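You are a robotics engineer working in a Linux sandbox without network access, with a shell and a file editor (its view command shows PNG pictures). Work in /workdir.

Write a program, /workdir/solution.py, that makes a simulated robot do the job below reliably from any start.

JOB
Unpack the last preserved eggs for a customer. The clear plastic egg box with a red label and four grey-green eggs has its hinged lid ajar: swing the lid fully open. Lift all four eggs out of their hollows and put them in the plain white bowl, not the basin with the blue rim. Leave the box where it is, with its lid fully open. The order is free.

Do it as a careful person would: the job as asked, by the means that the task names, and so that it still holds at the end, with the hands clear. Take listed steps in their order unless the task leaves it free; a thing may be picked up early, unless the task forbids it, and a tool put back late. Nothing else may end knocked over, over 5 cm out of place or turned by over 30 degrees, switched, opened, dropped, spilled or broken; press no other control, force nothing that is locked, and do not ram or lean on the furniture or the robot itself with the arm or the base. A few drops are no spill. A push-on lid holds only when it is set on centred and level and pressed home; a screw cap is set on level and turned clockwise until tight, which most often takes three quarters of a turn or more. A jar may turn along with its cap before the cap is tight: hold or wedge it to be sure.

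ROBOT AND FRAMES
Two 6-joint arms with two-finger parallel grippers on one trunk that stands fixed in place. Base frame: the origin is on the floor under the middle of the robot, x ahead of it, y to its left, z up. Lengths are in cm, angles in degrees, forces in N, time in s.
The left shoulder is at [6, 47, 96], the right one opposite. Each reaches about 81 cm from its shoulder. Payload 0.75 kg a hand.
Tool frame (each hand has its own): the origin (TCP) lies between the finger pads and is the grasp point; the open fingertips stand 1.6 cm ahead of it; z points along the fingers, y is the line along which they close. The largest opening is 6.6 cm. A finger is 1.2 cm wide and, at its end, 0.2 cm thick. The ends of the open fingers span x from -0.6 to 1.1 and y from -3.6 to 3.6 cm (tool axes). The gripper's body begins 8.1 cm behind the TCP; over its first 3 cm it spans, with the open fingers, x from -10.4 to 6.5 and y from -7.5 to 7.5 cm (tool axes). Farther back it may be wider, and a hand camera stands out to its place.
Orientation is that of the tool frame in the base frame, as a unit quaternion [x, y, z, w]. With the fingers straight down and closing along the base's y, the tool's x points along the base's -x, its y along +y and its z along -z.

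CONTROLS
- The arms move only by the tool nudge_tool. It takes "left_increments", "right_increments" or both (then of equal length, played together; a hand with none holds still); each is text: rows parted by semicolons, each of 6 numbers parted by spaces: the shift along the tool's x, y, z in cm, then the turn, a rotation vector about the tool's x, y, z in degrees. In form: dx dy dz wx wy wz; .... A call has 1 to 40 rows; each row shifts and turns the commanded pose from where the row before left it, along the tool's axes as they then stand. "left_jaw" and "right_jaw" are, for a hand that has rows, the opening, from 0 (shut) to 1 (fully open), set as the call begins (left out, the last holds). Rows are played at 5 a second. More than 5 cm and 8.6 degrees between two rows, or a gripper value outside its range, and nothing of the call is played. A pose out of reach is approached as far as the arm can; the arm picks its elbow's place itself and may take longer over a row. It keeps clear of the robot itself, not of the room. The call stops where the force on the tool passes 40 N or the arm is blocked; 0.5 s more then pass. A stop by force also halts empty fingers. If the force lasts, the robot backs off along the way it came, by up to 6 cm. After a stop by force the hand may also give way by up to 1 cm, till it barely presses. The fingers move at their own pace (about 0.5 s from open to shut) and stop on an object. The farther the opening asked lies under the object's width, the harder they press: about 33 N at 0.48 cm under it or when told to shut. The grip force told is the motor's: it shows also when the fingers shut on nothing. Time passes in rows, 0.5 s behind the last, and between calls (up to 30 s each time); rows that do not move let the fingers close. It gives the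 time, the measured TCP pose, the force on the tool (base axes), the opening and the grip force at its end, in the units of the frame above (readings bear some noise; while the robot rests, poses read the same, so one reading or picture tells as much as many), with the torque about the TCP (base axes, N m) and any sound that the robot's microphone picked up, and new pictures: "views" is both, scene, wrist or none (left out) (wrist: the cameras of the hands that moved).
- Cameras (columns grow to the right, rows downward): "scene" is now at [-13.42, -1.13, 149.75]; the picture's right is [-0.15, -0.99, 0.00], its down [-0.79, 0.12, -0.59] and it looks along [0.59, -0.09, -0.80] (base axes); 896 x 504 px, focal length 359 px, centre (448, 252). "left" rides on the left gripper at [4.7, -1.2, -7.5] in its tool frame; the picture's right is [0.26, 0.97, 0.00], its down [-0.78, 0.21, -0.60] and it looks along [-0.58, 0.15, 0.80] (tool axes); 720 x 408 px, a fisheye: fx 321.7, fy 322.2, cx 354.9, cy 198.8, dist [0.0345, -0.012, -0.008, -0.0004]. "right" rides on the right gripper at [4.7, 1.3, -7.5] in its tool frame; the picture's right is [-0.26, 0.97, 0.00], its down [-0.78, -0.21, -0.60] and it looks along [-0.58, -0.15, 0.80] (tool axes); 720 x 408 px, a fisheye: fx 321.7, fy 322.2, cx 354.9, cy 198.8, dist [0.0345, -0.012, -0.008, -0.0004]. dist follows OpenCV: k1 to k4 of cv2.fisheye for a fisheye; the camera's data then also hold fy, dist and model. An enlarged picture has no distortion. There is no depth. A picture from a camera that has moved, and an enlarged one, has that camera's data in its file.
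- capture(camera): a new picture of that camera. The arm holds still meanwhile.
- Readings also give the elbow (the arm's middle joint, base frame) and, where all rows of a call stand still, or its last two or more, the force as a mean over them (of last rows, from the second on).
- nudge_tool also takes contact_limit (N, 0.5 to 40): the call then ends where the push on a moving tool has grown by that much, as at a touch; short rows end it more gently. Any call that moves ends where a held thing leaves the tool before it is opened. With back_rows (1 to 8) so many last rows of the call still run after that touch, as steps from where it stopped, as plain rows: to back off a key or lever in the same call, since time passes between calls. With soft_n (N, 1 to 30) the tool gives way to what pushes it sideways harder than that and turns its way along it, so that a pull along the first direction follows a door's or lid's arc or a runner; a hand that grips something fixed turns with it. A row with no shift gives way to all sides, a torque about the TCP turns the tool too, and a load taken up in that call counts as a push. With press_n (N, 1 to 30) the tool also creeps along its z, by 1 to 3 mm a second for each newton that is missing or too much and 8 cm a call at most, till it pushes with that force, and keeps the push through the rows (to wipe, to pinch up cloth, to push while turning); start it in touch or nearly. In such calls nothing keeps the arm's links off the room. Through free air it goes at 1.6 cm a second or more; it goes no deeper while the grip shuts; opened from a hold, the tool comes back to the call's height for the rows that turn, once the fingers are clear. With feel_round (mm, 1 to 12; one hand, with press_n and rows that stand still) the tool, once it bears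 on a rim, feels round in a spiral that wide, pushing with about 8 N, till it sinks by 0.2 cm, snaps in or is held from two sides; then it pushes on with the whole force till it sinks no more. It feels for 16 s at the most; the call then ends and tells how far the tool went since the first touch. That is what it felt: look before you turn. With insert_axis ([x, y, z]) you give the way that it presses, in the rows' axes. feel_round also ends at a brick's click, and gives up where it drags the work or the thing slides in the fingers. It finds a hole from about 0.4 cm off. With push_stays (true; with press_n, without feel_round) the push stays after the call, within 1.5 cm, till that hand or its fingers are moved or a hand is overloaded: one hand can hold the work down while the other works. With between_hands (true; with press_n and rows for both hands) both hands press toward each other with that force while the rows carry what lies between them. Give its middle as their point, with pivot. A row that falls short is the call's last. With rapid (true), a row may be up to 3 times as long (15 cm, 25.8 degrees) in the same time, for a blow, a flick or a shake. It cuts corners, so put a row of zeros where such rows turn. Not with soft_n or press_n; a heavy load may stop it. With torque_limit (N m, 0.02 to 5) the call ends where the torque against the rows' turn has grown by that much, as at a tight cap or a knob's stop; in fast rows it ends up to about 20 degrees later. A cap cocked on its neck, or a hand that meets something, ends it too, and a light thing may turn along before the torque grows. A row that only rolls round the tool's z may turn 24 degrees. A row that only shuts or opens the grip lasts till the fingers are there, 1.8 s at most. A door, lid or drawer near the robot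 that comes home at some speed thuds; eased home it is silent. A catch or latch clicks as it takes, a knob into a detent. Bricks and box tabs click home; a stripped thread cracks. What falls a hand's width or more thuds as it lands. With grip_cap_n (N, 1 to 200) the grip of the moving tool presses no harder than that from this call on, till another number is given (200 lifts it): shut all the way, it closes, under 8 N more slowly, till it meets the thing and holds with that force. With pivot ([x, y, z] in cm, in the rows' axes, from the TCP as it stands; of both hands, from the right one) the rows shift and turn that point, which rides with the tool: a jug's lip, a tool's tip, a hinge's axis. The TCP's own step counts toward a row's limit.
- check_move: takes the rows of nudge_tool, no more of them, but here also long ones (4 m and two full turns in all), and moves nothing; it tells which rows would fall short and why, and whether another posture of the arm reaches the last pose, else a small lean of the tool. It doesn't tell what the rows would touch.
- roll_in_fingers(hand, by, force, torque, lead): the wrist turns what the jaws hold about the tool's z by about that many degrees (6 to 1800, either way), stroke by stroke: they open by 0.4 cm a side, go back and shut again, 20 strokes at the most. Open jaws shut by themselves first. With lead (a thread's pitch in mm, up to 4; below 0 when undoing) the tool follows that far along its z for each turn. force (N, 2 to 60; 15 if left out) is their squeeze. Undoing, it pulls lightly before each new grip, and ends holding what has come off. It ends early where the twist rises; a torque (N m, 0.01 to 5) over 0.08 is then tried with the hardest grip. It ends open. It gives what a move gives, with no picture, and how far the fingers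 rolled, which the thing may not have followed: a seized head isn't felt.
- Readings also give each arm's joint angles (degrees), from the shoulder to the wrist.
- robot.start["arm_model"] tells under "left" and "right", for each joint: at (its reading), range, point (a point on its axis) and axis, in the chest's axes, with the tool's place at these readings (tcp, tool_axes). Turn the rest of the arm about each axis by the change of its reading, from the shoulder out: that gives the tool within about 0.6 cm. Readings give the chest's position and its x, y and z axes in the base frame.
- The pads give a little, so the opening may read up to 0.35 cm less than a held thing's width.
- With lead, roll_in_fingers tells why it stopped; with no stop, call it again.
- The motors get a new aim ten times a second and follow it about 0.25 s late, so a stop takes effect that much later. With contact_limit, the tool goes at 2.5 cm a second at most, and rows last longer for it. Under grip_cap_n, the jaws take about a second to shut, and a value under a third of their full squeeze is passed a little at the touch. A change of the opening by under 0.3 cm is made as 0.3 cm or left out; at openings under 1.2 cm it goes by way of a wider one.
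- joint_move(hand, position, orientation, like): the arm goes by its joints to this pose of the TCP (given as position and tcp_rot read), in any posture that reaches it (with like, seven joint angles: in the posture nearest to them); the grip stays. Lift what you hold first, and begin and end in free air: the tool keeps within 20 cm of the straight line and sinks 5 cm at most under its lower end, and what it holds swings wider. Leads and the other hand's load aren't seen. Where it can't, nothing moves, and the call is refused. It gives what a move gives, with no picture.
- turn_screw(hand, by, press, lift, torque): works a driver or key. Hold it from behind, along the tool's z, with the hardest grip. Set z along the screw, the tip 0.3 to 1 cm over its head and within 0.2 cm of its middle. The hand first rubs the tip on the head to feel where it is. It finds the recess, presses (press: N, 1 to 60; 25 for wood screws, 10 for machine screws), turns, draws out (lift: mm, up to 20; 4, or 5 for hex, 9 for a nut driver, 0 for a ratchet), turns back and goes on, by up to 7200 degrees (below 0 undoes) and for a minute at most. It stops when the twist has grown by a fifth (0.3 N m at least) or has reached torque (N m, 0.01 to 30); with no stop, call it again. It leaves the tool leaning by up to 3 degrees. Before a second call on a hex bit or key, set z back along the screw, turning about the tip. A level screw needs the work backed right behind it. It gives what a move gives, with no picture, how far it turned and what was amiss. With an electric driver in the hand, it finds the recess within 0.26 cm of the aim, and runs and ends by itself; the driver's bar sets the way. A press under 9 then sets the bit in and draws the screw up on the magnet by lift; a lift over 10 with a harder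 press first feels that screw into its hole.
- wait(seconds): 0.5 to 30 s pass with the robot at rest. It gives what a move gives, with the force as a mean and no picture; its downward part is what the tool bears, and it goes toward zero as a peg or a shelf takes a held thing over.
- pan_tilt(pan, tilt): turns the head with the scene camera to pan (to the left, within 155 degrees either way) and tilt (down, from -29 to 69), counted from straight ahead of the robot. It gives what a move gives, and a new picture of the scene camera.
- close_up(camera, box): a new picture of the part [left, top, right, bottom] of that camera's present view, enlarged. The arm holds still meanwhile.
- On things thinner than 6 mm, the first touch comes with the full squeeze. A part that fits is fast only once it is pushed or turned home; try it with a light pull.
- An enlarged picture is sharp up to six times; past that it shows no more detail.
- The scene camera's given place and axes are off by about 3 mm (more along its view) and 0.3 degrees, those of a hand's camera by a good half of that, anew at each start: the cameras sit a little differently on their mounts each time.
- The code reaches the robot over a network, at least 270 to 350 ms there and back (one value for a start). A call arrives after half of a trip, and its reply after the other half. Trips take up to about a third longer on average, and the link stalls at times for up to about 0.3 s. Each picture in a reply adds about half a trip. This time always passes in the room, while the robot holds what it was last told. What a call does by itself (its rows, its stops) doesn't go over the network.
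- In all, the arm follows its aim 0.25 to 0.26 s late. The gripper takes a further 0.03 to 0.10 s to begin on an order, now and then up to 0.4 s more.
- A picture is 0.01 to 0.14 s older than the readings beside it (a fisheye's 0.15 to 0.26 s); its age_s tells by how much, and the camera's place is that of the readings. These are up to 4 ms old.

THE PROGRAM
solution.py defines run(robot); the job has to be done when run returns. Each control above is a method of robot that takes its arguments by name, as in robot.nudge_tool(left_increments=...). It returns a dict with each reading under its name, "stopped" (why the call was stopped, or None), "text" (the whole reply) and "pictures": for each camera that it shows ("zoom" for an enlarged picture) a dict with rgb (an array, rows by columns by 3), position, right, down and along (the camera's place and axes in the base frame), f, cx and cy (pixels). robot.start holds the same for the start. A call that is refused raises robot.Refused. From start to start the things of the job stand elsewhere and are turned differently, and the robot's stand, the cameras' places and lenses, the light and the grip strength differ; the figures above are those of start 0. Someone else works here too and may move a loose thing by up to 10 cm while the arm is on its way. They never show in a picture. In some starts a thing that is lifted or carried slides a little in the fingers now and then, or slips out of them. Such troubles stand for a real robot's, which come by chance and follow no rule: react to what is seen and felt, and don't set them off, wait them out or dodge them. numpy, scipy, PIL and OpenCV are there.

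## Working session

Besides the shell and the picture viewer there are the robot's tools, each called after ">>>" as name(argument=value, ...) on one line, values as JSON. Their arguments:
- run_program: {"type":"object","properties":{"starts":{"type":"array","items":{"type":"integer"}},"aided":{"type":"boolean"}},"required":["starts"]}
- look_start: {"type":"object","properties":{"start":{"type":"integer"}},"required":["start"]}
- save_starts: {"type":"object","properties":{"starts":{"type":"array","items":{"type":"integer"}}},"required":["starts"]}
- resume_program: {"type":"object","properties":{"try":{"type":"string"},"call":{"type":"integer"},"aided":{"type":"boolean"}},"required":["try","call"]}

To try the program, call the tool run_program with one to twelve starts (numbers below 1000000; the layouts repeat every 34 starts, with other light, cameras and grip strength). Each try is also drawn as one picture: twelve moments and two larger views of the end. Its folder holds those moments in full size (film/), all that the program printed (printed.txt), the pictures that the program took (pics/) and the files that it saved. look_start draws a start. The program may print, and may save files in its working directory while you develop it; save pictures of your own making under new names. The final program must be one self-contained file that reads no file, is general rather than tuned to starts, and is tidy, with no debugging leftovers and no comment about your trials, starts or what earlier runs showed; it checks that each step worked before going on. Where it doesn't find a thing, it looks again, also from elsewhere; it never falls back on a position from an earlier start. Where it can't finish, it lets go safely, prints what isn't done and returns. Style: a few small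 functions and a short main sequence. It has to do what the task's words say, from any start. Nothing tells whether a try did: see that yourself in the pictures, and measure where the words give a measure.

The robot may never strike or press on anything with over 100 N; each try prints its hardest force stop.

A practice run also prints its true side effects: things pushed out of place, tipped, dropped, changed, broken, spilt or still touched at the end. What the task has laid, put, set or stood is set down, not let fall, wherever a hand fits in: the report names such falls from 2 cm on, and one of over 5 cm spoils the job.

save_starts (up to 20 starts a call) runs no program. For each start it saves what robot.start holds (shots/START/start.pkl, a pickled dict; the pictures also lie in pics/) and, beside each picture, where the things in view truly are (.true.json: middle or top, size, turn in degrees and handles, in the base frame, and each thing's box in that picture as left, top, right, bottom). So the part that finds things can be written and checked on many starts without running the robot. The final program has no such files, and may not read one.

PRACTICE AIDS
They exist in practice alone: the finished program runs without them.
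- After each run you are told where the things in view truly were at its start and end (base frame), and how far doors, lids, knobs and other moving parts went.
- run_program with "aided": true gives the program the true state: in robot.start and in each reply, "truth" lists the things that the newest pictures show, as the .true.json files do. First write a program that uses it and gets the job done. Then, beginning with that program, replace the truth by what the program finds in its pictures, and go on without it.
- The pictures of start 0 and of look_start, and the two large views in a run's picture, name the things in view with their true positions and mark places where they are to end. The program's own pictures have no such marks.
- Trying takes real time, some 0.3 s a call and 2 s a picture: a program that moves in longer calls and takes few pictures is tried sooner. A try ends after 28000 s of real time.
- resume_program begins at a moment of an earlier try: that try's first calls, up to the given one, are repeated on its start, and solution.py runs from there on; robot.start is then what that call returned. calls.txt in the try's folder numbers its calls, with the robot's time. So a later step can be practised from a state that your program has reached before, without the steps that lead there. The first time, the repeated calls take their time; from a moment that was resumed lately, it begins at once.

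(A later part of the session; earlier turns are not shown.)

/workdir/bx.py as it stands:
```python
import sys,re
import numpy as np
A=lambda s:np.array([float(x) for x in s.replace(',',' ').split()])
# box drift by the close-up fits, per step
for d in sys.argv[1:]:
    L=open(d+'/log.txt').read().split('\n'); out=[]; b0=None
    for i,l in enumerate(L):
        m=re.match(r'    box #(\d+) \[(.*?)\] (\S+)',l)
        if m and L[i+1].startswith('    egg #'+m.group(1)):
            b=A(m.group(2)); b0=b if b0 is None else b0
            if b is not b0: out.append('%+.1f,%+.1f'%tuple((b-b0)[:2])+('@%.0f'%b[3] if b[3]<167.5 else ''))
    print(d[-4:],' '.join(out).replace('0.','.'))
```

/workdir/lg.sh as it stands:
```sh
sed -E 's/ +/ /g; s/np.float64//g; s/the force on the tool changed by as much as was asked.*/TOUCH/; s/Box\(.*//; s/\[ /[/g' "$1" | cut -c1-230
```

```bash
cd /workdir && cat src/main.py
```

```text
"""Swing the egg box's lid fully open and lay its four eggs in the white bowl.

Things are found by fitting simple models of them to the pictures, and are looked for anew before
each step. Lengths are in cm and angles in degrees, in the base frame. A pose is a place and a
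matrix of axes.
"""
from collections import namedtuple
from contextlib import suppress
from types import SimpleNamespace

import cv2
import numpy as np
from scipy.spatial.transform import Rotation

X, Y, Z = np.eye(3)
RING = np.exp(2j * np.pi * np.arange(48) / 48)
CIRCLE = np.outer(RING.real, X) + np.outer(RING.imag, Y)

# The measures of the things.
COUNTER = 85.0
EGG_COUNT, EGG_RADIUS, EGG_LEVEL = 4, 2.25, COUNTER + 2.4
BOWL_RADIUS, BOWL_RIM = 9.45, COUNTER + 8.5
BOX_DEPTH, BOX_HALF_LENGTH, BOX_RIM = 12.85, 14.53, COUNTER + 2.8
LID_HOLLOW, LABEL_NEAR, LABEL_FAR, LABEL_HALF_LENGTH = 2.75, 1.15, 6.75, 12.65
LID_SWUNG, LID_OPEN = 155, 167

# The measures of the robot. HAND_SHAPE is the outside of an open hand, in its tool frame.
SHOULDER = {"left": np.array([6, 47, 96]), "right": np.array([6, -47, 96])}
WRIST_BEHIND_TCP, WRIST_REACH, FINGER_ENDS, FULL_OPENING = 20.0, 57.5, 1.7, 6.6
HAND_SHAPE = np.array([(x, side * y, z) for xs, y, z in (
    ((-0.6, 1.1), 3.4, 1.6), ((-1, 2.7), 4.3, -2), ((-1.5, 4), 5.5, -5),
    ((-10.4, 0, 6.5), 7.5, -8.1)) for x in xs for side in (-1, 0, 1)])

# How the hands work. LID_PATH is the fingertip's way round the hinge: swing, distance, lean.
DOWN = np.diag([-1.0, 1.0, -1.0])
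PARK = {"left": np.array([26, 45, 114]), "right": np.array([27, -43, 112])}
HOLLOW_OPENING, GRIP_FORCE, CARRY_LEVEL = 4.62, 11, COUNTER + 14
LID_PATH = np.array([(10.5, 10.4, 60), (37, 10.8, 60), (66, 10.9, 50), (90, 10.5, 40),
                     (122, 9.4, 32), (155, 8.3, 30), (178, 7.9, 29), (192, 8.0, 28)])
MOST_STEPS, MOST_SETBACKS_IN_A_ROW = 36, 6

Box = namedtuple("Box", "x y yaw lid")  # the hinge's middle, the box's turn, the lid's angle


class Setback(Exception):
    """A step did not work; the program backs off, looks again and tries anew."""


def need(condition, problem):
    if not condition:
        raise Setback(problem)


def unit(vectors):
    return vectors / np.linalg.norm(vectors, axis=-1, keepdims=True)


def turn(axis, degrees):
    return Rotation.from_rotvec(unit(axis) * degrees, degrees=True).as_matrix()


def ramp(value, low, high):
    """0 at low, 1 at high, and 0 where the value is unknown."""
    return np.nan_to_num(np.clip((value - low) / (high - low), 0, 1))


# Finding things in pictures

def prepare(pic):
    """Add the picture's log colours and a map of its thin bright lines, in a border of NaN."""
    colours = np.log(cv2.GaussianBlur(pic["rgb"].astype(np.float32), (0, 0), 1.1) + 8)
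    lines = np.tanh(cv2.morphologyEx(colours[..., 1], cv2.MORPH_TOPHAT, np.ones((9, 9))) / 0.25)
    layers = np.dstack([colours, lines + cv2.GaussianBlur(lines, (0, 0), 3)])
    return dict(pic, layers=np.pad(layers, [(1, 1), (1, 1), (0, 0)], constant_values=np.nan))


def project(pic, points):
    """The columns and rows at which points show in a picture."""
    sight = points - np.asarray(pic["position"])
    x, y, z = (sight @ np.asarray(pic[axis]) for axis in ("right", "down", "along"))
    scale = 1 / np.maximum(z, 1e-6)
    if pic.get("model") == "fisheye":
        side = np.hypot(x, y) + 1e-9
        angle = np.arctan2(side, z)
        scale = angle * np.polyval([*pic["dist"][::-1], 1], angle ** 2) / side
    return pic["cx"] + pic["f"] * x * scale, pic["cy"] + pic.get("fy", pic["f"]) * y * scale


def sample(pic, points):
    """Log red, green and blue and the line strength that the picture shows at points."""
    columns, rows = project(pic, points)
    height, width, _ = pic["layers"].shape
    values = pic["layers"][np.clip(rows + 1, 0, height - 1).astype(int),
                           np.clip(columns + 1, 0, width - 1).astype(int)]
    return np.moveaxis(values, -1, 0)


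def search(score, middle, reach, first=3000, keep=60):
    """The parameters within reach of the middle that score best, and their score."""
    rng = np.random.default_rng(0)
    middle, reach = np.array(middle, float), np.array(reach, float)
    tries = rng.uniform(-1, 1, (first, len(middle)))
    parts = np.array_split(tries, first // 1000)
    marks = np.concatenate([score(middle + reach * part) for part in parts])
    for _ in range(50):
        best = np.argsort(-marks)[:keep]
        base, one, other = tries[rng.choice(best, (3, keep))]
        new = np.clip(base + 0.7 * (one - other), -1, 1)
        tries, marks = np.r_[tries[best], new], np.r_[marks[best], score(middle + reach * new)]
    return middle + reach * tries[marks.argmax()], marks.max()


def egg_outlines(pic, eggs):
    """Offsets from centre to outline, for rows of an egg's centre and its stretch to an oval."""
    sight = eggs[:, :3] - pic["position"]
    across = unit(np.cross(pic["down"], sight))
    upward = np.cross(unit(sight), across)
    stretch = eggs[:, 3:4] + 1j * eggs[:, 4:5]
    oval = (RING * (1 + abs(stretch)) + stretch * RING.conj()) * EGG_RADIUS
    oval /= np.sqrt(np.maximum(1 - EGG_RADIUS ** 2 / (sight ** 2).sum(1, keepdims=True), 0.1))
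    return oval.real[..., None] * across[:, None] + oval.imag[..., None] * upward[:, None]


def egg_score(pic, eggs):
    """How well grey-green ovals stand out from what lies round them."""
    far = np.linalg.norm(eggs[:, :3] - pic["position"], axis=1).mean()
    gap = max(0.03, 1.3 * far / pic["f"] / EGG_RADIUS)
    scales = np.array([0.3, 0.65, 1 - 3 * gap, 1 - gap, 1 + gap, 1.12 + gap])[:, None, None, None]
    red, green, blue, _ = sample(pic, eggs[:, None, :3] + scales * egg_outlines(pic, eggs))
    tint, cast = green - red, abs(blue - green + 0.06)
    eggy = ramp(tint, -0.02, 0.07) * ramp(tint, 0.45, 0.33) * ramp(cast, 0.22, 0.13)
    greener, brighter = np.diff(-tint[2:5], axis=0), abs(np.diff(green[2:5], axis=0))
    step = 3 * (greener[1] - 0.5 * abs(greener[0])).clip(0)
    step = np.nan_to_num(step + (brighter[1] - brighter[0]).clip(0) * (1 - 0.7 * eggy[5]))
    edge = step / (step + 0.3) * ramp(tint[2], -0.3, -0.1)
    marks = (edge + 0.2 * eggy[1] * (1 - eggy[5])).mean(1) * np.sqrt(eggy[:2].mean((0, 2)))
    stretch = np.hypot(eggs[:, 3], eggs[:, 4])
    return marks - 3 * np.maximum(stretch - 0.1, 0) - 2 * (stretch - 0.04) ** 2


def find_egg(pic, guess, slack, others=()):
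    """The centre of an egg within slack of the guess that is none of the others, and its score."""
    def score(eggs):
        sight = unit(eggs[:, :3] - pic["position"])
        apart = [np.linalg.norm(np.cross(sight, egg - pic["position"]), axis=1) for egg in others]
        return egg_score(pic, eggs) - sum(distance < 2.6 for distance in apart)
    egg, mark = search(score, [*guess, 0, 0], [*(np.ones(3) * slack), 0.1, 0.1])
    return egg[:3], mark


def find_eggs(pic, middle, reach, least):
    """All eggs within reach of the middle that score at least so much."""
    eggs = []
    while len(eggs) < EGG_COUNT:
        egg, mark = find_egg(pic, middle, reach, eggs)
        if mark < least:
            break
        eggs.append(egg)
    return eggs


def resting_level(radius):
    """The height over the rim of an egg's centre, when it lies this far from the bowl's middle."""
    return -5.35 + 1.3 * np.maximum(radius - 1.95, 0)


def find_laid_eggs(pic, bowl):
    """The eggs in the bowl, told by their tint against its white; places from the rim's middle."""
    def tint(points):
        red, green, _, _ = sample(pic, points)
        return green - red

    flat = (np.arange(0.3, 6.5, 0.3)[:, None, None] * CIRCLE).reshape(-1, 3)
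    spots = flat + np.outer(resting_level(np.linalg.norm(flat, axis=1)), Z)
    outlines = egg_outlines(pic, np.c_[bowl + spots, 0 * spots[:, :2]])
    points = bowl + spots[:, None] + np.multiply.outer([0.3, 0.6, 0.85, 1.25], outlines)
    eggy = ramp(tint(points) - np.nanmedian(tint(bowl - 1.5 * Z + 7.5 * CIRCLE)), 0.04, 0.1)
    fit = eggy[:3].mean((0, 2)) ** 4 * (0.5 + (eggy[2] * (1 - eggy[3])).mean(1))
    sights, unexplained, laid = unit(points[1:3] - pic["position"]), eggy[1:3], []
    while len(laid) < EGG_COUNT:
        marks = fit * unexplained.mean((0, 2))
        if marks.max() < 0.2:
            break
        laid.append(spots[marks.argmax()])
        aside = np.linalg.norm(np.cross(sights, bowl + laid[-1] - pic["position"]), axis=-1)
        unexplained = unexplained * (aside > 1.1 * EGG_RADIUS)
    return laid


def bowl_score(pic, centres):
    """How well a white disc of the bowl's size, with no pale or blue rim round it, shows."""
    gap = max(0.1, 1.5 * np.linalg.norm(centres.mean(0) - pic["position"]) / pic["f"])
    radii = BOWL_RADIUS + np.array([-3, -1.2, -gap, gap, 1.2])
    red, green, blue, _ = sample(pic, centres[:, None] + radii[:, None, None, None] * CIRCLE)
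    white = ramp(abs(green - red) + abs(blue - green), 0.45, 0.27) * ramp(blue, 4.0, 4.6)
    edge = ramp(blue[2] - blue[3], 0, 0.6) + 0.5 * ramp(blue[1] - blue[4], 0.1, 0.5)
    plain = 1 - ramp(blue[4] - red[4], 0.1, 0.3)
    return (white[1] * (edge + 0.3 * white[0]) * plain).mean(1) / 1.8


def find_bowl(pic, guess, slack):
    """The middle of the bowl's rim within slack of the guess, and its score."""
    return search(lambda centres: bowl_score(pic, centres), guess, slack, first=8000)


def box_points(boxes, swing, out, along, hollow=0):
    """Points of boxes: so far out from the hinge and along it, swung up from the base's rim."""
    swing, heading = np.radians(swing), np.exp(1j * np.radians(boxes[:, 2:3]))
    ahead = hollow * np.sin(swing) - out * np.cos(swing)
    flat = boxes[:, :1] + 1j * boxes[:, 1:2] + (ahead + 1j * along) * heading
    up = BOX_RIM + out * np.sin(swing) + hollow * np.cos(swing)
    return np.stack(np.broadcast_arrays(flat.real, flat.imag, up), -1)


def box_point(box, swing, out, along):
    return box_points(np.array([box]), swing, out, along)[0, 0]


def frame(near, far, half_length):
    """Points round a rectangle that lies along the hinge: how far out and how far along."""
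    ends, sides = np.linspace(near + 0.8, far - 0.8, 8), np.linspace(-0.9, 0.9, 12) * half_length
    return (np.r_[ends, ends, np.repeat([near, far], 12)],
            np.r_[np.repeat([-half_length, half_length], 8), sides, sides])


def box_score(pic, boxes):
    """How well the white rims of base and lid, the red label and its yellow logo show."""
    def rim(swing):
        points = box_points(boxes, swing, *frame(0.1, BOX_DEPTH, BOX_HALF_LENGTH))
        return ramp(sample(pic, points)[3], 0, 2).mean(1)

    def on_lid(out, along):
        return sample(pic, box_points(boxes, boxes[:, 3:], out, along, LID_HOLLOW))

    def redness(margin):
        edge = frame(LABEL_NEAR - margin, LABEL_FAR + margin, LABEL_HALF_LENGTH + margin)
        red, green, _, _ = on_lid(*edge)
        return 2 * red - green

    label = sum(ramp(redness(-gap) - redness(gap), 0.2, 1.2).mean(1) for gap in (0.15, 0.8)) / 2
    spot = 1.7 * RING[::4]
    red, green, blue, _ = on_lid((LABEL_NEAR + LABEL_FAR) / 2 + spot.real, spot.imag)
    logo = (ramp(green - blue, 0.1, 0.5) * ramp(red - green, -0.15, -0.05)).mean(1)
    return 0.35 * rim(0) + 0.2 * rim(boxes[:, 3:]) + 0.3 * label + 0.15 * logo


def find_box(pic, guess, slack):
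    """The box within slack of the guess, and its score."""
    box, mark = search(lambda boxes: box_score(pic, boxes), guess, slack, first=40000, keep=150)
    return Box(*box), mark


# Moving the hands

def overreach(hand, place, axes):
    """By how much a pose lies beyond the arm's easy reach."""
    wrist = place - WRIST_BEHIND_TCP * axes[..., 2]
    return np.linalg.norm(wrist - SHOULDER[hand], axis=-1) - WRIST_REACH


def leaning(hand, place, heading=0):
    """The most upright axes with this heading in which the hand reaches the place."""
    for lean in range(0, 46, 2):
        axes = turn(np.cross(place - SHOULDER[hand], Z), lean) @ turn(Z, heading) @ DOWN
        if overreach(hand, place, axes) < 0:
            return axes
    raise Setback(f"{place.round()} is out of the {hand} hand's reach")


def twist_between(start, end):
    return Rotation.from_matrix(start[1].T @ end[1]).as_rotvec(degrees=True)


def poses_between(hand, start, end, step):
    """Poses a step apart that lead straight to the end, drawn in where the arm would stretch."""
    way, twist = end[0] - start[0], twist_between(start, end)
    count = int(max(np.linalg.norm(way) / step, np.linalg.norm(twist) / min(7, 3 * step))) + 1
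    for share in np.arange(1, count + 1) / count:
        place = start[0] + share * way
        axes = start[1] @ Rotation.from_rotvec(share * twist, degrees=True).as_matrix()
        inward = unit((SHOULDER[hand] - place) * (X + Y))
        yield place + max(overreach(hand, place, axes) - 0.8, 0) * inward, axes


def row_between(start, end):
    """The row for nudge_tool that leads from one pose to the next."""
    row = np.r_[start[1].T @ (end[0] - start[0]), twist_between(start, end)]
    return " ".join(f"{value:.4f}" for value in row)


class Bot:
    """The robot, its newest readings, where its hands were sent and where they hold an egg."""

    def __init__(self, robot):
        self.robot, self.now = robot, robot.start
        self.aim = {hand: self.pose(hand) for hand in PARK}
        self.seat = {hand: np.array([0.3, 0, 0.8]) for hand in PARK}

    def pose(self, hand):
        axes = Rotation.from_quat(self.now[f"{hand}_tcp_rot"]).as_matrix()
        return np.array(self.now[f"{hand}_position"]), axes

    def in_tool(self, hand, point):
        place, axes = self.pose(hand)
        return axes.T @ (point - place)

    def holds(self, hand):
        return self.now[f"{hand}_width"] > 3.5 and self.now[f"{hand}_grasp_force"] > 3

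    def held_egg(self, hand):
        """The centre of the egg that the hand should be holding."""
        need(self.holds(hand), f"the egg has slipped from the {hand} hand")
        place, axes = self.pose(hand)
        return place + axes @ self.seat[hand]

    def raised(self, hand):
        """The hand's pose, brought up to the carrying level if it is lower."""
        place, axes = self.aim[hand]
        return np.r_[place[:2], max(place[2], CARRY_LEVEL)], axes

    def move(self, hand, *poses, step=3.0, rest=1, opening=None, **options):
        """Move through the poses, rest for some rows, and check that the hand has arrived."""
        way = [self.aim[hand]]
        for pose in poses:
            way += poses_between(hand, way[-1], pose, step)
        way += [way[-1]] * rest
        rows = [row_between(*leg) for leg in zip(way, way[1:])]
        if opening is not None:
            options[f"{hand}_jaw"] = min(opening / FULL_OPENING, 1)
        for first in range(0, len(rows), 40):
            part = rows[first:first + 40]
            self.now = self.robot.nudge_tool(**{f"{hand}_increments": "; ".join(part)}, **options)
            self.aim[hand] = way[first + len(part)]
< truncated lines 335-341 >
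...    self.move(hand, (place + by, axes), **options)

    def park(self, hand):
        if np.linalg.norm(self.aim[hand][0] - PARK[hand]) > 3:
            self.move(hand, (PARK[hand], DOWN))

    def picture(self, camera):
        return prepare(self.robot.capture(camera=camera)["pictures"][camera])

    def close_up(self, scene, place, half_width):
        """An enlarged scene picture of what lies round the place."""
        pixels = half_width * scene["f"] / np.linalg.norm(place - scene["position"])
        half = pixels * np.array([1, 0.56])
        middle = np.clip(project(scene, place), half, scene["rgb"].shape[1::-1] - half)
        box = [int(edge) for edge in (*(middle - half), *(middle + half))]
        return prepare(self.robot.close_up(camera="scene", box=box)["pictures"]["zoom"])


# Looking

def look_for(bot, find, name):
    """Turn the head this way and that until find(scene) gives a thing."""
    for pan, tilt in ((0, 47), (15, 42), (-20, 52)):
        thing = find(prepare(bot.robot.pan_tilt(pan=pan, tilt=tilt)["pictures"]["scene"]))
        if thing is not None:
            return thing
    raise Setback(f"the {name} is not to be seen")


def locate_bowl(bot):
    """The middle of the bowl's rim."""
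    def find(scene):
        bowl, mark = find_bowl(scene, [48, -12, BOWL_RIM], [24, 42, 0])
        return bowl if mark > 0.65 else None
    return look_for(bot, find, "bowl")


def locate_box(bot):
    """The box, and the eggs that lie in it."""
    def find(scene):
        fits = [find_box(scene, [50, 15, 0, lid], [18, 25, 25, 45]) for lid in (45, 135)]
        box, _ = max(fits, key=lambda fit: fit[1])
        near = bot.close_up(scene, box_point(box, 0, 0, 0), 28)
        box, mark = find_box(near, box._replace(lid=90), [1.5, 1.5, 3, 90])
        middle = np.r_[box_point(box, 0, BOX_DEPTH / 2, 0)[:2], EGG_LEVEL]
        return (box, find_eggs(near, middle, [8, 16, 0], 0.6)) if mark > 0.5 else None
    return look_for(bot, find, "egg box")


def sight_egg(bot, hand, guess, slack):
    """Where the hand's camera sees the egg: in the base frame and in the tool's."""
    egg, mark = find_egg(bot.picture(hand), guess, slack)
    within = np.all(abs(egg - guess) + 0.1 < slack)
    need(mark > 0.3 and within, f"the {hand} hand does not see the egg where it was")
    return egg, bot.in_tool(hand, egg)


def check_seat(bot, hand, pic):
    """Check that the hand still has the egg, and note where it sits in the fingers now."""
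    egg, mark = find_egg(pic, bot.held_egg(hand), 1.5)
    if mark > 0.3:
        bot.seat[hand] = bot.in_tool(hand, egg)


def sight_bowl(bot, bowl, slack, near):
    """The bowl in a picture from the right hand (None if not near its place), and the picture."""
    pic = bot.picture("right")
    seen, mark = find_bowl(pic, bowl, [slack, slack, 2])
    return seen if mark > 0.12 and np.linalg.norm(seen - bowl) < near else None, pic


def look_into_bowl(bot, bowl):
    """Bring the right hand's camera over the bowl; gives the bowl as seen, and the picture."""
    for slack in (12, 5, 5):
        place = bowl + [-6, 0, 10]
        bot.move("right", bot.raised("right"), (place, leaning("right", place)), step=2)
        seen, pic = sight_bowl(bot, bowl, slack, near=4.5)
        if seen is not None:
            return seen, pic
        bot.park("right")
        bowl = locate_bowl(bot)
    raise Setback("the right hand does not see the bowl")


def eggs_in_bowl(bot, bowl):
    """The eggs in the bowl, as places from the middle of its rim."""
    bowl, pic = look_into_bowl(bot, bowl)
    laid = find_laid_eggs(pic, bowl)
    bot.park("right")
    return laid


def stray_egg(bot, bowl):
    """An egg that lies on the counter, sought from the head and then from beside the bowl."""
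    def outside_bowl(pic):
        for egg in find_eggs(pic, [48, -5, EGG_LEVEL], [24, 48, 0], 0.55):
            sight = egg - pic["position"]
            at_rim = egg + sight * (BOWL_RIM - egg[2]) / sight[2]
            if np.linalg.norm(at_rim - bowl) > BOWL_RADIUS - 0.5:
                yield egg

    scene = bot.picture("scene")
    for guess in outside_bowl(scene):
        egg, mark = find_egg(bot.close_up(scene, guess, 14), guess, [1.5, 1.5, 0])
        if mark > 0.55:
            return egg
    for side in (12, -12):
        bot.move("right", (bowl + [2, side, 14], leaning("right", bowl)), opening=FULL_OPENING)
        eggs = list(outside_bowl(bot.picture("right")))
        bot.park("right")
        if eggs:
            return eggs[0]
    raise Setback("an egg is missing")


# The steps of the job

def open_lid(bot, box):
    """Reach under the lid over the empty hollows with shut fingers and swing it over."""
    def pose(swing, out, lean, back=0):
        axes = turn(Z, box.yaw) @ turn(Y, -lean) @ DOWN
        way_in = turn(Z, box.yaw) @ turn(Y, swing - LID_PATH[0, 0]) @ X
        return box_point(box, swing, out, 6) - 1.6 * axes[:, 2] - back * way_in, axes

    swing = max(box.lid - 13, 0.45 * box.lid)
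    entry = [swing] + [np.interp(swing, LID_PATH[:, 0], LID_PATH[:, i]) for i in (1, 2)]
    place, axes = pose(*entry, back=7)
    bot.move("left", (place - 8 * axes[:, 2] + 2 * Z, axes), (place, axes), opening=0)
    scene = bot.picture("scene")
    _, elsewhere = find_box(scene, box, [12, 12, 20, 0])
    need(find_box(scene, box, [1, 1, 2, 5])[1] > elsewhere - 0.05, "the box has been moved")
    bot.move("left", pose(*entry), step=1.2)
    bot.move("left", *(pose(*stop) for stop in LID_PATH if stop[0] > swing + 5), step=1.2)
    bot.move("left", pose(146, 7.2, 30), pose(78, 14.3, 20))


def next_egg(eggs, box):
    """The egg with the fewest others beside it in the fingers' way, and of these the rightmost."""
    def beside(egg):
        offsets = abs((np.array(eggs) - egg) @ turn(Z, box.yaw))
        return np.sum((offsets[:, 0] < 3) & (offsets[:, 1] < 7))
    return min(eggs, key=lambda egg: (beside(egg), egg[1]))


def choose_grasp(egg, box, bowl):
    """A hand and its axes: closing level along the box, as upright as reach and room allow."""
    angles = np.mgrid[-90:91:15, -36:37:3, -30:31:3].reshape(3, -1).T
    axes = Rotation.from_euler("ZYX", angles + [box.yaw, 0, 0], degrees=True).as_matrix() @ DOWN
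    x, y, z = np.moveaxis(egg + (HAND_SHAPE - Z) @ axes.transpose(0, 2, 1), -1, 0)
    wall = BOWL_RADIUS - np.clip(BOWL_RIM - z - 1.5, 0, 9) / 1.3
    from_bowl = np.maximum(np.hypot(x - bowl[0], y - bowl[1]) - wall, z - BOWL_RIM)
    cramped = -np.minimum(from_bowl - 0.6, z - COUNTER - 0.5).min(1).clip(max=0)
    awkward = 2 * abs(angles[:, 0]) + np.hypot(angles[:, 1], 2.5 * angles[:, 2]) + 200 * cramped
    costs = {hand: awkward + 1000 * (overreach(hand, egg + 3 * Z, axes) > 0) for hand in PARK}
    hand = min(PARK, key=lambda hand: costs[hand].min() - 5 * (hand == "right"))
    need(costs[hand].min() < 500, "no hand can get at the egg")
    return hand, axes[costs[hand].argmin()]


def steer(bot, hand, egg, slack, depth, opening, side=0):
    """Lead the fingers round the egg by the hand's camera; gives its place in the tool frame.

    With side, they come in so far off centre, and one finger slides down the egg's flank.
    """
    seat = np.array([0.3, np.clip(bot.seat[hand][1], -0.3, 0.3), depth])
    egg, seen = sight_egg(bot, hand, egg, slack)
    for back in (4, 2.2, 1.6, 1, 0.3, 0):
        miss = seen - seat - [0, side, back]
        if back < 2 and opening < FULL_OPENING:
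            miss[1] = 0  # narrow fingers touch the egg by now, and would only push it along
        if back < 1:
            if seen[2] < depth + 0.3 or bot.now[f"{hand}_contact_force"][2] > 14:
                break
            miss[2] = min(miss[2], 0.8)
        bot.shift(hand, bot.pose(hand)[1] @ miss, step=0.3 + back / 4,
                  opening=opening if back == 4 else None)
        egg, seen = sight_egg(bot, hand, egg, 1.5)
    return seen


def grip(bot, hand, seen):
    """Shut the fingers gently on the egg that lies between them."""
    need(seen[2] < FINGER_ENDS + 0.4 and abs(seen[0]) < 1.3, "the fingers are not round the egg")
    bot.move(hand, rest=5, opening=0, grip_cap_n=GRIP_FORCE)
    need(bot.holds(hand), f"the {hand} hand missed the egg")
    bot.seat[hand] = seen


def way_home(box, home):
    """How to draw the loose box back to its place, and off anything that its lid leans on."""
    ahead, aside, _ = (box_point(home, 0, 0, 0) - box_point(box, 0, 0, 0)) @ turn(Z, box.yaw)
    if box.lid < LID_OPEN:
        return np.array([-np.clip(0.25 * (LID_OPEN - box.lid), 0.6, 2), np.clip(aside, -1, 1), 0])
    return np.array([np.clip(ahead - 1, 0, 1), np.clip(aside, -1, 1), 0])


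def pick(bot, egg, known):
    """Take an egg and lift it."""
    box = known.box
    hand, axes = choose_grasp(egg, box, known.bowl)
    ahead, aside, _ = (egg - box_point(box, 0, BOX_DEPTH / 2, 0)) @ turn(Z, box.yaw)
    in_hollow = abs(ahead) < 4.5 and abs(aside) < 12.5
    depth, opening = (1.0, HOLLOW_OPENING) if in_hollow else (0.6, FULL_OPENING)
    approach = [(egg - axes @ [-1, 0, back], axes) for back in (15, 8.5)]
    bot.move(hand, *approach, opening=FULL_OPENING)
    wall = np.sign(aside) * (in_hollow and abs(aside) > 8)  # keep off the rim at the box's ends
    seen = steer(bot, hand, egg, (3.5, 3.5, 2), depth, opening, side=0.55 * wall)
    if wall and seen[2] > FINGER_ENDS:
        bot.shift(hand, 7 * Z, step=1)
        seen = steer(bot, hand, egg, (3.5, 3.5, 2), depth, opening, side=0.9 * wall)
    grip(bot, hand, seen)
    if in_hollow:
        bot.shift(hand, turn(Z, box.yaw) @ (way_home(box, known.home) + 0.5 * wall * Y), step=0.3)
    bot.shift(hand, 7 * Z, step=1)
    check_seat(bot, hand, bot.picture(hand))


def hand_over(bot, box):
    """Pass the egg from the left hand to the right."""
    giving, taking = turn(X, -55) @ turn(Z, -90) @ DOWN, turn(X, 55) @ DOWN
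    meeting = np.array([min(box.x - 5, 50), 2, CARRY_LEVEL])
    bot.move("left", bot.raised("left"), (meeting - giving @ bot.seat["left"], giving), step=2)
    approach = [(bot.held_egg("left") - back * taking[:, 2], taking) for back in (15, 9)]
    bot.move("right", *approach, opening=FULL_OPENING)
    grip(bot, "right", steer(bot, "right", bot.held_egg("left"), 5, 0.5, FULL_OPENING))
    bot.move("left", rest=2, opening=FULL_OPENING)
    bot.shift("left", -10 * giving[:, 2], step=1.5)
    check_seat(bot, "right", bot.picture("right"))
    bot.park("left")


def free_spot(laid):
    """The lowest place, from the middle of the rim, where one more egg can rest in the bowl."""
    spots = np.outer(np.arange(1.5, 4.6, 0.25), RING).ravel()
    level = resting_level(abs(spots))
    for x, y, z in laid:
        overlap = 25 - abs(spots - complex(x, y)) ** 2
        level = np.where(overlap > 0, np.maximum(level, z + np.sqrt(abs(overlap))), level)
    best = np.argmin(level + 0.02 * abs(spots.imag) + 0.01 * spots.real)
    return np.array([spots[best].real, spots[best].imag, level[best]])


def set_down(bot, hand, place):
    """Lower the held egg to the place, or till something bears it, let go and lift the hand."""
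    for _ in range(8):
        way = place - bot.held_egg(hand)
        borne = way[2] > -3 and bot.now[f"{hand}_contact_force"][2] > 10
        if way[2] > -0.6 or borne:
            break
        way[2] = min(way[2] + 3, max(way[2] + 0.3, -1))
        bot.shift(hand, way, step=max(0.25, -way[2] / 6))
    bot.move(hand, rest=3, opening=bot.now[f"{hand}_width"] + 1.2)
    bot.shift(hand, 11 * Z, step=1.5)


def lay_in_bowl(bot, bowl, laid):
    """Set the right hand's egg down in the bowl, beside those that lie there; gives the bowl."""
    bowl, _ = look_into_bowl(bot, bowl)
    spot = free_spot(laid)
    heading = (np.degrees(np.arctan2(spot[1], spot[0])) + 90) % 180 - 90
    axes = leaning("right", bowl + spot + 3 * Z, heading)
    bot.move("right", (bowl + [*spot[:2], 5] - axes @ bot.seat["right"], axes), step=2)
    bowl, pic = sight_bowl(bot, bowl, slack=2.5, near=2.2)
    need(bowl is not None, "the bowl is not under the hand")
    check_seat(bot, "right", pic)
    set_down(bot, "right", bowl + spot)
    return bowl


def back_off(bot):
    """Draw both hands away from what they were at."""
    for hand in PARK:
        place, axes = bot.aim[hand]
        if place[2] < CARRY_LEVEL + 5:
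            with suppress(Setback, bot.robot.Refused):
                if not bot.holds(hand):
                    bot.shift(hand, -7 * axes[:, 2], step=1.5)
                bot.move(hand, bot.raised(hand), step=1.5)


def let_go(bot, known):
    """Lay down an egg that is still held, in a hollow or beside the bowl, and park the hands."""
    for hand in PARK:
        with suppress(Setback, bot.robot.Refused):
            if bot.holds(hand):
                x, y, _ = box_point(known.box, 0, 3.5, 5.4)
                place = np.array([x, y if hand == "left" else known.bowl[1] - 22, EGG_LEVEL])
                axes = leaning(hand, place + 3 * Z, known.box.yaw)
                bot.move(hand, (place + 15 * Z, axes), step=2)
                set_down(bot, hand, place)
            bot.park(hand)


# The main sequence

def survey(bot, known):
    """Look at bowl and box with the hands out of the way; gives the eggs left in the box."""
    for hand in PARK:
        bot.park(hand)
    known.bowl = locate_bowl(bot)
    known.box, eggs = locate_box(bot)
    if known.home is None or np.linalg.norm(np.subtract(known.box, known.home)[:2]) > 3:
        known.home = known.box
    if known.box.lid > LID_SWUNG and len(eggs) + len(known.laid) != EGG_COUNT:
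        known.laid = eggs_in_bowl(bot, known.bowl)
    return eggs


def next_step(bot, known):
    """Do the step that is due; gives False when none is left."""
    if bot.holds("left"):
        hand_over(bot, known.box)
    elif bot.holds("right"):
        known.bowl = lay_in_bowl(bot, known.bowl, known.laid)
        known.laid = eggs_in_bowl(bot, known.bowl)
    else:
        eggs = survey(bot, known)
        if known.box.lid <= LID_SWUNG:
            open_lid(bot, known.box)
        elif eggs:
            pick(bot, next_egg(eggs, known.box), known)
        elif len(known.laid) < EGG_COUNT:
            pick(bot, stray_egg(bot, known.bowl), known)
        else:
            return False
    return True


def run(robot):
    bot, setbacks = Bot(robot), 0
    known = SimpleNamespace(box=None, home=None, bowl=None, laid=[])
    for _ in range(MOST_STEPS):
        try:
            if setbacks == MOST_SETBACKS_IN_A_ROW or not next_step(bot, known):
                break
            setbacks = 0
        except (Setback, robot.Refused) as problem:
            print(f"Setback: {problem}")
            setbacks += 1
            back_off(bot)
    let_go(bot, known)
    if len(known.laid) < EGG_COUNT:
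        print(f"Not done: only {len(known.laid)} of the {EGG_COUNT} eggs are in the bowl.")
    if known.box is None or known.box.lid < LID_OPEN:
        print("Not done: the lid is not fully open.")
```

```bash
cd /workdir && ls runs | tail -15 && cat runs/031_start3065/printed.txt && bash lg.sh runs/031_start3065/log.txt | head -150
```

```text
028_start2057
029_start2058
030_start2057
031_start2073
031_start3060
031_start3061
031_start3062
031_start3063
031_start3064
031_start3065
031_start3066
031_start3067
031_start3068
031_start3069
031_start3070
Setback: the left hand does not see the egg where it was
 #1 3s l [26.36 45.11 113.92] F [12 -2 8] w 6.6 0.2 
 #2 6s r [27.26 -42.97 112. ] F [11 3 7] w 6.6 0.0 
 bowl #3 [54.2 -16.44 93.5 ] 0.98
 box #4 [54.88 12.54 0.19 22.47] 0.52
 box #4 [56.07 14.31 1.33 180. ] 0.47
 box #5 [54.74 12.37 -0.02 23.24] 0.69
 egg #5 [45.63 12.43 87.4 ] 0.95
 egg #5 [45.71 1.66 87.4 ] 0.87
 egg #5 [45.4 6.99 87.4 ] 0.82
 egg #5 [49.54 7.03 87.4 ] 0.34
open_lid 
 #6 16s l [35.82 18.64 90.83] F [-7 12 4] w 0.0 26.0 
 box #7 [54.95 12.51 -0.08 23.24] 0.46
 box #7 [54.88 12.53 0.01 22.36] 0.47
 #8 20s l [42.95 18.56 90.77] F [-10 11 3] w 0.0 25.5 
 #9 27s l [61.78 18.06 88.37] F [-1 0 6] w 0.0 25.6 
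 #10 29s l [51.3 18.32 101.13] F [-2 2 -10] w 0.0 25.8 
 #11 33s l [26.52 44.98 113.87] F [12 -3 9] w 0.0 26.1 
 bowl #12 [54.18 -16.42 93.5 ] 0.98
 box #13 [54.54 12.03 -1.72 23.45] 0.48
 box #13 [54.73 12.24 -0.04 174.17] 0.53
 box #14 [54.54 12.4 0.06 170.67] 0.69
 egg #14 [45.61 12.34 87.4 ] 0.91
 egg #14 [45.71 1.65 87.4 ] 0.90
 egg #14 [45.46 6.98 87.4 ] 0.83
 egg #14 [51.17 6.99 87.4 ] 0.79
pick [51.17 6.99 87.4 ]
 grasp left z [0.26 -0.05 -0.96] x [-0.97 -0. -0.26]
 #15 43s l [47.93 7.58 95.99] F [3 -6 7] w 6.57 0.0 
 egg #16 [51.19 5.26 87.41] 0.90
 in tool [-0.9 -1.8 9.25]
 #17 46s l [50.11 5.48 91.76] F [-25 25 -6] w 4.65 0.1 
 egg #18 [51.2 5.61 87.28] 0.91
 in tool [0.1 0.37 4.6 ]
 #19 48s l [50.81 5.64 91. ] F [6 -6 7] w 4.65 0.1 
 egg #20 [51.22 5.63 87.35] 0.92
 in tool [0.56 0.2 3.62]
 #21 50s l [50.82 5.61 89.96] F [5 -7 7] w 4.65 0.1 
 egg #22 [51.47 5.57 87.1 ] 0.88
 in tool [0.12 0.13 2.92]
 #23 52s l [50.9 5.68 88.79] F [-21 20 0] w 4.65 0.1 
 egg #24 [51.33 5.58 87.25] 0.87
 in tool [-0.03 -0.02 1.6 ]
 #25 54s l [51.33 5.42 88.77] F [-22 21 0] w 4.65 0.1 
 egg #26 [51.41 5.41 87.25] 0.90
 in tool [0.32 0.08 1.49]
 #27 56s l [51.37 5.45 88.1 ] F [-15 13 1] w 4.65 0.0 
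 egg #28 [51.6 5.52 87.25] 0.90
 in tool [-0.01 0.12 0.88]
 #29 59s l [51.47 5.46 88.04] F [-1 0 6] w 4.41 8.5 
 #30 60s l [51.46 5.46 88.04] F [-26 25 -1] w 4.41 8.5 
 #31 63s l [50.24 6.86 91.92] F [0 0 -10] w 4.38 9.1 
 egg #32 [50.21 6.87 91.33] 0.99
 seat left [0.16 0.02 0.57]
hand_over 
 #33 68s l [49.43 2.55 99.31] F [-22 13 -3] w 4.38 9.2 
 #34 73s r [49.36 -5.64 104.2 ] F [-15 -10 -3] w 6.6 0.2 
 egg #35 [49.31 2.6 97.64] 0.85
 in tool [0.01 -0.65 10.51]
 #36 76s r [49.59 -1.03 100.31] F [-19 -14 -2] w 6.6 0.0 
 egg #37 [49.1 2.41 97.86] 0.91
 in tool [0.49 -0.04 4.22]
 #38 78s r [49.42 0.28 99.56] F [-19 -16 -2] w 6.6 0.0 
 egg #39 [49.09 2.37 97.91] 0.95
 in tool [0.32 -0.17 2.66]
 #40 80s r [49.45 0.55 99.22] F [-10 -8 1] w 6.6 0.0 
 egg #41 [49.07 2.31 97.92] 0.96
 in tool [0.38 -0.06 2.19]
 #42 82s r [49.24 1.1 98.56] F [-19 -16 -2] w 6.6 0.0 
 egg #43 [49.03 2.29 97.95] 0.93
 in tool [0.2 0.18 1.32]
 #44 84s r [49.35 1.74 98.33] F [-20 -16 -2] w 6.6 0.1 
 egg #45 [49.05 2.28 97.95] 0.93
 in tool [0.3 -0.01 0.66]
 #46 88s r [49.44 1.8 98.24] F [-10 -9 0] w 4.56 9.3 
 #47 90s l [49.51 2.51 99.51] F [-21 12 -2] w 6.6 0.2 
 #48 92s l [49.94 10.28 103.63] F [22 -12 0] w 6.6 0.0 
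 egg #49 [49.08 2.48 97.78] 0.95
 seat right [0.34 0.04 0.77]
 #50 97s l [26.07 45.1 113.35] F [2 -1 -10] w 6.6 0.1 
lay_in_bowl [54.18 -16.42 93.5 ]
 #51 100s r [48.32 -16.54 101.53] F [1 1 -7] w 4.47 9.4 
 bowl #52 [54.81 -16.65 94.53] 0.53
 spot [-1.75 0. -5.35]
 #53 103s r [51.69 -17.5 100.29] F [-25 -16 -10] w 4.47 9.0 
 bowl #54 [55.06 -16.75 94.21] 0.44
 egg #54 [51.45 -17.58 99.49] 0.82
 seat right [0.28 -0.12 0.78]
 #55 106s r [53.5 -16.64 93.16] F [6 3 6] w 4.47 9.4 
 #56 108s r [53.7 -16.55 92.1 ] F [-4 -2 4] w 4.44 8.7 
 #57 110s r [53.7 -16.65 90.89] F [9 6 5] w 4.44 9.3 
 #58 112s r [53.54 -16.74 89.74] F [15 11 8] w 4.44 9.4 
 #59 114s r [53.54 -16.76 89.74] F [-7 -5 -1] w 5.64 0.2 
 #60 116s r [51.99 -17.72 98.8 ] F [-3 -3 -9] w 5.64 0.1 
 -> lay_in_bowl [55.06 -16.75 94.21]
eggs_in_bowl [55.06 -16.75 94.21]
 #61 118s r [49.22 -16.7 102.79] F [26 16 9] w 5.64 0.1 
 bowl #62 [54.92 -16.7 94.44] 0.56
 laid #62 [[-1.7, -0.5, -5.4]]
 #63 123s r [27.19 -43.05 111.59] F [10 4 7] w 5.64 0.0 
 bowl #64 [54.18 -16.27 93.5 ] 0.97
 box #65 [54.21 13.36 -2.76 18.81] 0.45
 box #65 [54.2 14.23 -2.83 171.68] 0.51
 box #66 [54.05 13.45 -1.58 170.62] 0.65
 egg #66 [45.11 13.66 87.4 ] 0.96
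 egg #66 [44.95 8.32 87.4 ] 0.92
 egg #66 [44.91 2.93 87.4 ] 0.93
 egg #66 [40.06 29.62 87.4 ] 0.21
pick [44.91 2.93 87.4 ]
 grasp left z [0.21 -0.06 -0.98] x [-0.98 0.03 -0.21]
 #67 133s l [41.89 3.48 96.18] F [-1 0 5] w 6.6 0.0 
 egg #68 [44.82 1.08 87.26] 0.96
 in tool [-1.01 -1.74 9.48]
 #69 136s l [44.26 2.16 91.74] F [-13 19 -2] w 4.59 0.0 
 egg #70 [44.98 1.42 87.08] 0.90
 in tool [0.24 -0.48 4.74]
 #71 138s l [44.67 1.89 90.58] F [-9 10 2] w 4.59 0.1 
 egg #72 [45.09 1.55 86.89] 0.87
 in tool [0.35 -0.13 3.71]
 #73 140s l [44.97 1.63 89.76] F [5 -6 8] w 4.59 0.0 
 egg #74 [45.06 1.59 87.03] 0.84
 in tool [0.49 0.13 2.68]
 #75 142s l [44.86 1.74 88.76] F [6 -7 6] w 4.59 0.1 
 egg #76 [45.01 1.63 87.12] 0.86
 in tool [0.19 -0.02 1.64]
 #77 144s l [44.98 1.81 88.54] F [-10 12 4] w 4.59 0.0 
 egg #78 [44.99 1.71 87.13] 0.87
 in tool [0.28 -0.03 1.38]
 #79 146s l [45.01 1.8 88.44] F [-18 21 4] w 4.56 0.1 
 egg #80 [45.1 1.72 87.04] 0.87
 in tool [0.21 -0. 1.39]
 #81 149s l [45.06 1.77 88.43] F [-17 20 4] w 4.38 8.9 
 #82 151s l [45.47 0.73 88.45] F [-19 28 2] w 4.38 8.9 
 #83 154s l [43.82 1.92 92.18] F [22 -27 0] w 4.38 9.2 
 egg #84 [43.74 1.9 90.94] 0.90
 seat left [0.31 0.01 1.21]
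hand_over 
 #85 159s l [48.83 3.02 100. ] F [-20 13 -3] w 4.38 9.3 
 #86 164s r [48.63 -5.7 104.39] F [-16 -11 -3] w 6.6 0.0 
 egg #87 [48.71 2.91 97.78] 0.85
 in tool [-0.12 -0.55 10.84]
 #88 166s r [49.08 -0.49 100.55] F [-19 -14 -2] w 6.6 0.0 
 egg #89 [48.39 2.52 98.22] 0.86
 in tool [0.68 -0.22 3.8 ]
 #90 168s r [48.79 0.41 99.82] F [-18 -15 -2] w 6.6 0.1 
 egg #91 [48.44 2.57 98.16] 0.85
 in tool [0.34 -0.15 2.72]
 #92 170s r [48.69 0.94 99.42] F [-19 -15 -2] w 6.6 0.2 
 egg #93 [48.45 2.55 98.21] 0.90
 in tool [0.23 -0.09 2.01]
```

```bash
cd /workdir && bash lg.sh runs/031_start3065/log.txt | sed -n 150,420p | grep -n -B25 -A30 -i "setback\|back_off" | head -120; python bx.py runs/031_*; sed -n 330,345p src/main.py
```

```text
20- egg #106 [56.16 -16.86 99.72] 0.79
21- seat right [0.34 -0.07 0.77]
22- #107 196s r [58.38 -15.68 94.22] F [4 3 6] w 4.53 8.9 
23- #108 198s r [58.25 -15.8 92.46] F [11 8 5] w 4.53 9.1 
24- #109 201s r [58.23 -15.93 91.56] F [2 2 3] w 4.5 9.2 
25- #110 203s r [58.31 -15.91 91.42] F [12 6 8] w 4.47 8.7 
26- #111 204s r [58.29 -15.91 91.38] F [-2 -1 2] w 5.67 0.0 
27- #112 207s r [56.08 -17.25 99.94] F [2 2 -7] w 5.67 0.1 
28- -> lay_in_bowl [55.22 -16.71 93.98]
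29-eggs_in_bowl [55.22 -16.71 93.98]
30- #113 209s r [49.51 -16.66 102.45] F [20 13 4] w 5.67 0.0 
31- bowl #114 [54.98 -16.75 94.44] 0.54
32- laid #114 [[-1.7, -0.7, -5.4], [2.5, 1.0, -4.4]]
33- #115 213s r [27.19 -42.96 111.74] F [10 3 8] w 5.67 0.1 
34- bowl #116 [54.18 -16.44 93.5 ] 0.97
35- box #117 [54.09 12.35 -4.14 23.04] 0.45
36- box #117 [54.19 12.67 -2.68 174.29] 0.52
37- box #118 [53.92 12.68 -2.45 170.51] 0.67
38- egg #118 [44.95 13.03 87.4 ] 0.98
39- egg #118 [44.67 7.73 87.4 ] 0.93
40- egg #118 [45.13 28.94 87.4 ] 0.15
41-pick [44.67 7.73 87.4 ]
42- grasp left z [0. 0. -1.] x [-1. 0.04 0. ]
43- #119 224s l [43.8 7.95 96.65] F [2 0 6] w 6.6 0.0 
44- egg #120 [44.92 11.23 86.79] 0.93
45:PRINT Setback: the left hand does not see the egg where it was
46:back_off
47- #121 226s l [42.3 9.37 100.79] F [-1 0 -10] w 6.6 0.1 
48- #122 228s l [42.11 9.52 101.27] F [27 -27 10] w 6.6 0.0 
49- #123 231s l [26.65 45.32 113.57] F [13 -2 8] w 6.6 0.1 
50- bowl #124 [54.18 -16.43 93.5 ] 0.97
51- box #125 [54.11 12.37 -4.05 23.01] 0.45
52- box #125 [54.14 12.67 -2.72 173.67] 0.52
53- box #126 [53.92 12.68 -2.47 170.51] 0.67
54- egg #126 [44.94 13.03 87.4 ] 0.97
55- egg #126 [44.67 7.72 87.4 ] 0.93
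56- egg #126 [53.87 28.83 87.4 ] 0.15
57-pick [44.67 7.72 87.4 ]
58- grasp left z [0. 0. -1.] x [-1. 0.04 0. ]
59- #127 242s l [43.77 7.92 96.81] F [5 -5 7] w 6.6 0.0 
60- egg #128 [44.54 5.86 87.44] 0.93
61- in tool [-0.79 -1.96 9.4 ]
62- #129 244s l [44.64 6.35 91.7 ] F [-22 23 -3] w 4.8 0.0 
63- egg #130 [44.65 6.19 87.18] 0.97
64- in tool [-0.05 -0.19 4.52]
65- #131 246s l [44.86 6.08 90.55] F [-17 18 0] w 4.8 0.0 
66- egg #132 [44.67 6.29 87.15] 0.98
67- in tool [0.19 0.19 3.4 ]
68- #133 249s l [45.03 5.9 89.8 ] F [9 -7 6] w 4.5 0.2 
69- egg #134 [44.65 5.95 87.18] 0.97
70- in tool [0.39 0.04 2.62]
71- #135 251s l [44.93 5.95 88.9 ] F [13 -12 6] w 4.53 0.8 
72- egg #136 [44.6 5.93 87.17] 0.96
73- in tool [0.33 -0.04 1.73]
74- #137 253s l [44.89 5.95 88.67] F [21 -21 12] w 4.5 0.1 
75- egg #138 [44.61 5.94 87.22] 0.97
76- in tool [0.27 -0.02 1.45]
2073 -.0,-.1 -.0,-.2 -.0,-.1 -.0,-.1 -.4,+.2
3060 -.1,-.0 -.1,-.1 -.2,+.4 -.2,+.5 -.7,+.5
3061 -.3,-.0 -.6,+.2 -.6,+.3 -.6,+.2 -.7,+.3
3062 +1.1,-.3@163 +.2,+.3@165 -.3,-.1 -.3,+.0 -.9,+.2
3063 -.2,+.0 -.2,+.0 -.0,-.2 -.2,-.0 -.4,-.0
3064 -.3,-.0 -.3,-.0 -.1,-.2 -.1,-.1 -.5,-.1
3065 -.2,+.0 -.7,+1.1 -.8,+.3 -.8,+.3 -.8,+.2 -1.1,+.2
3066 -.3,+.0 -.3,+.1 -.4,+.1 -.4,+.2 -.5,+.4
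3067 -.1,-.0 -.3,+.1 -.3,-.1 -.5,+.1 -.8,+.2
3068 -.1,-.1 -.1,-.1 -.1,-.0 -.2,+.3 -.5,+.6
3069 +.2,-.2@166 -.5,+.4 -.2,+.1 -.2,+.1 +.4,+.2
3070 -.3,+.0 -.4,+.1 -.3,-.0 -.3,+.1 -.9,+.2
        for first in range(0, len(rows), 40):
            part = rows[first:first + 40]
            self.now = self.robot.nudge_tool(**{f"{hand}_increments": "; ".join(part)}, **options)
            self.aim[hand] = way[first + len(part)]
            if self.now["stopped"] or np.linalg.norm(self.in_tool(hand, self.aim[hand][0])) > 4.5:
                self.aim = {each: self.pose(each) for each in PARK}
                raise Setback(self.now["stopped"] or f"the {hand} hand has not arrived")

    def shift(self, hand, by, **options):
        place, axes = self.aim[hand]
        self.move(hand, (place + by, axes), **options)

    def park(self, hand):
        if np.linalg.norm(self.aim[hand][0] - PARK[hand]) > 3:
            self.move(hand, (PARK[hand], DOWN))
```

```bash
cd /workdir && cp src/main.py solution.py && python -m pyflakes solution.py; python -c "import ast;ast.parse(open('solution.py').read())" && md5sum solution.py src/main.py && wc -l solution.py
```

```text
fbbc2ec134b79585105cf6357248a6d5  solution.py
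fbbc2ec134b79585105cf6357248a6d5  src/main.py
684 solution.py
python3.13: No module named pyflakes
```

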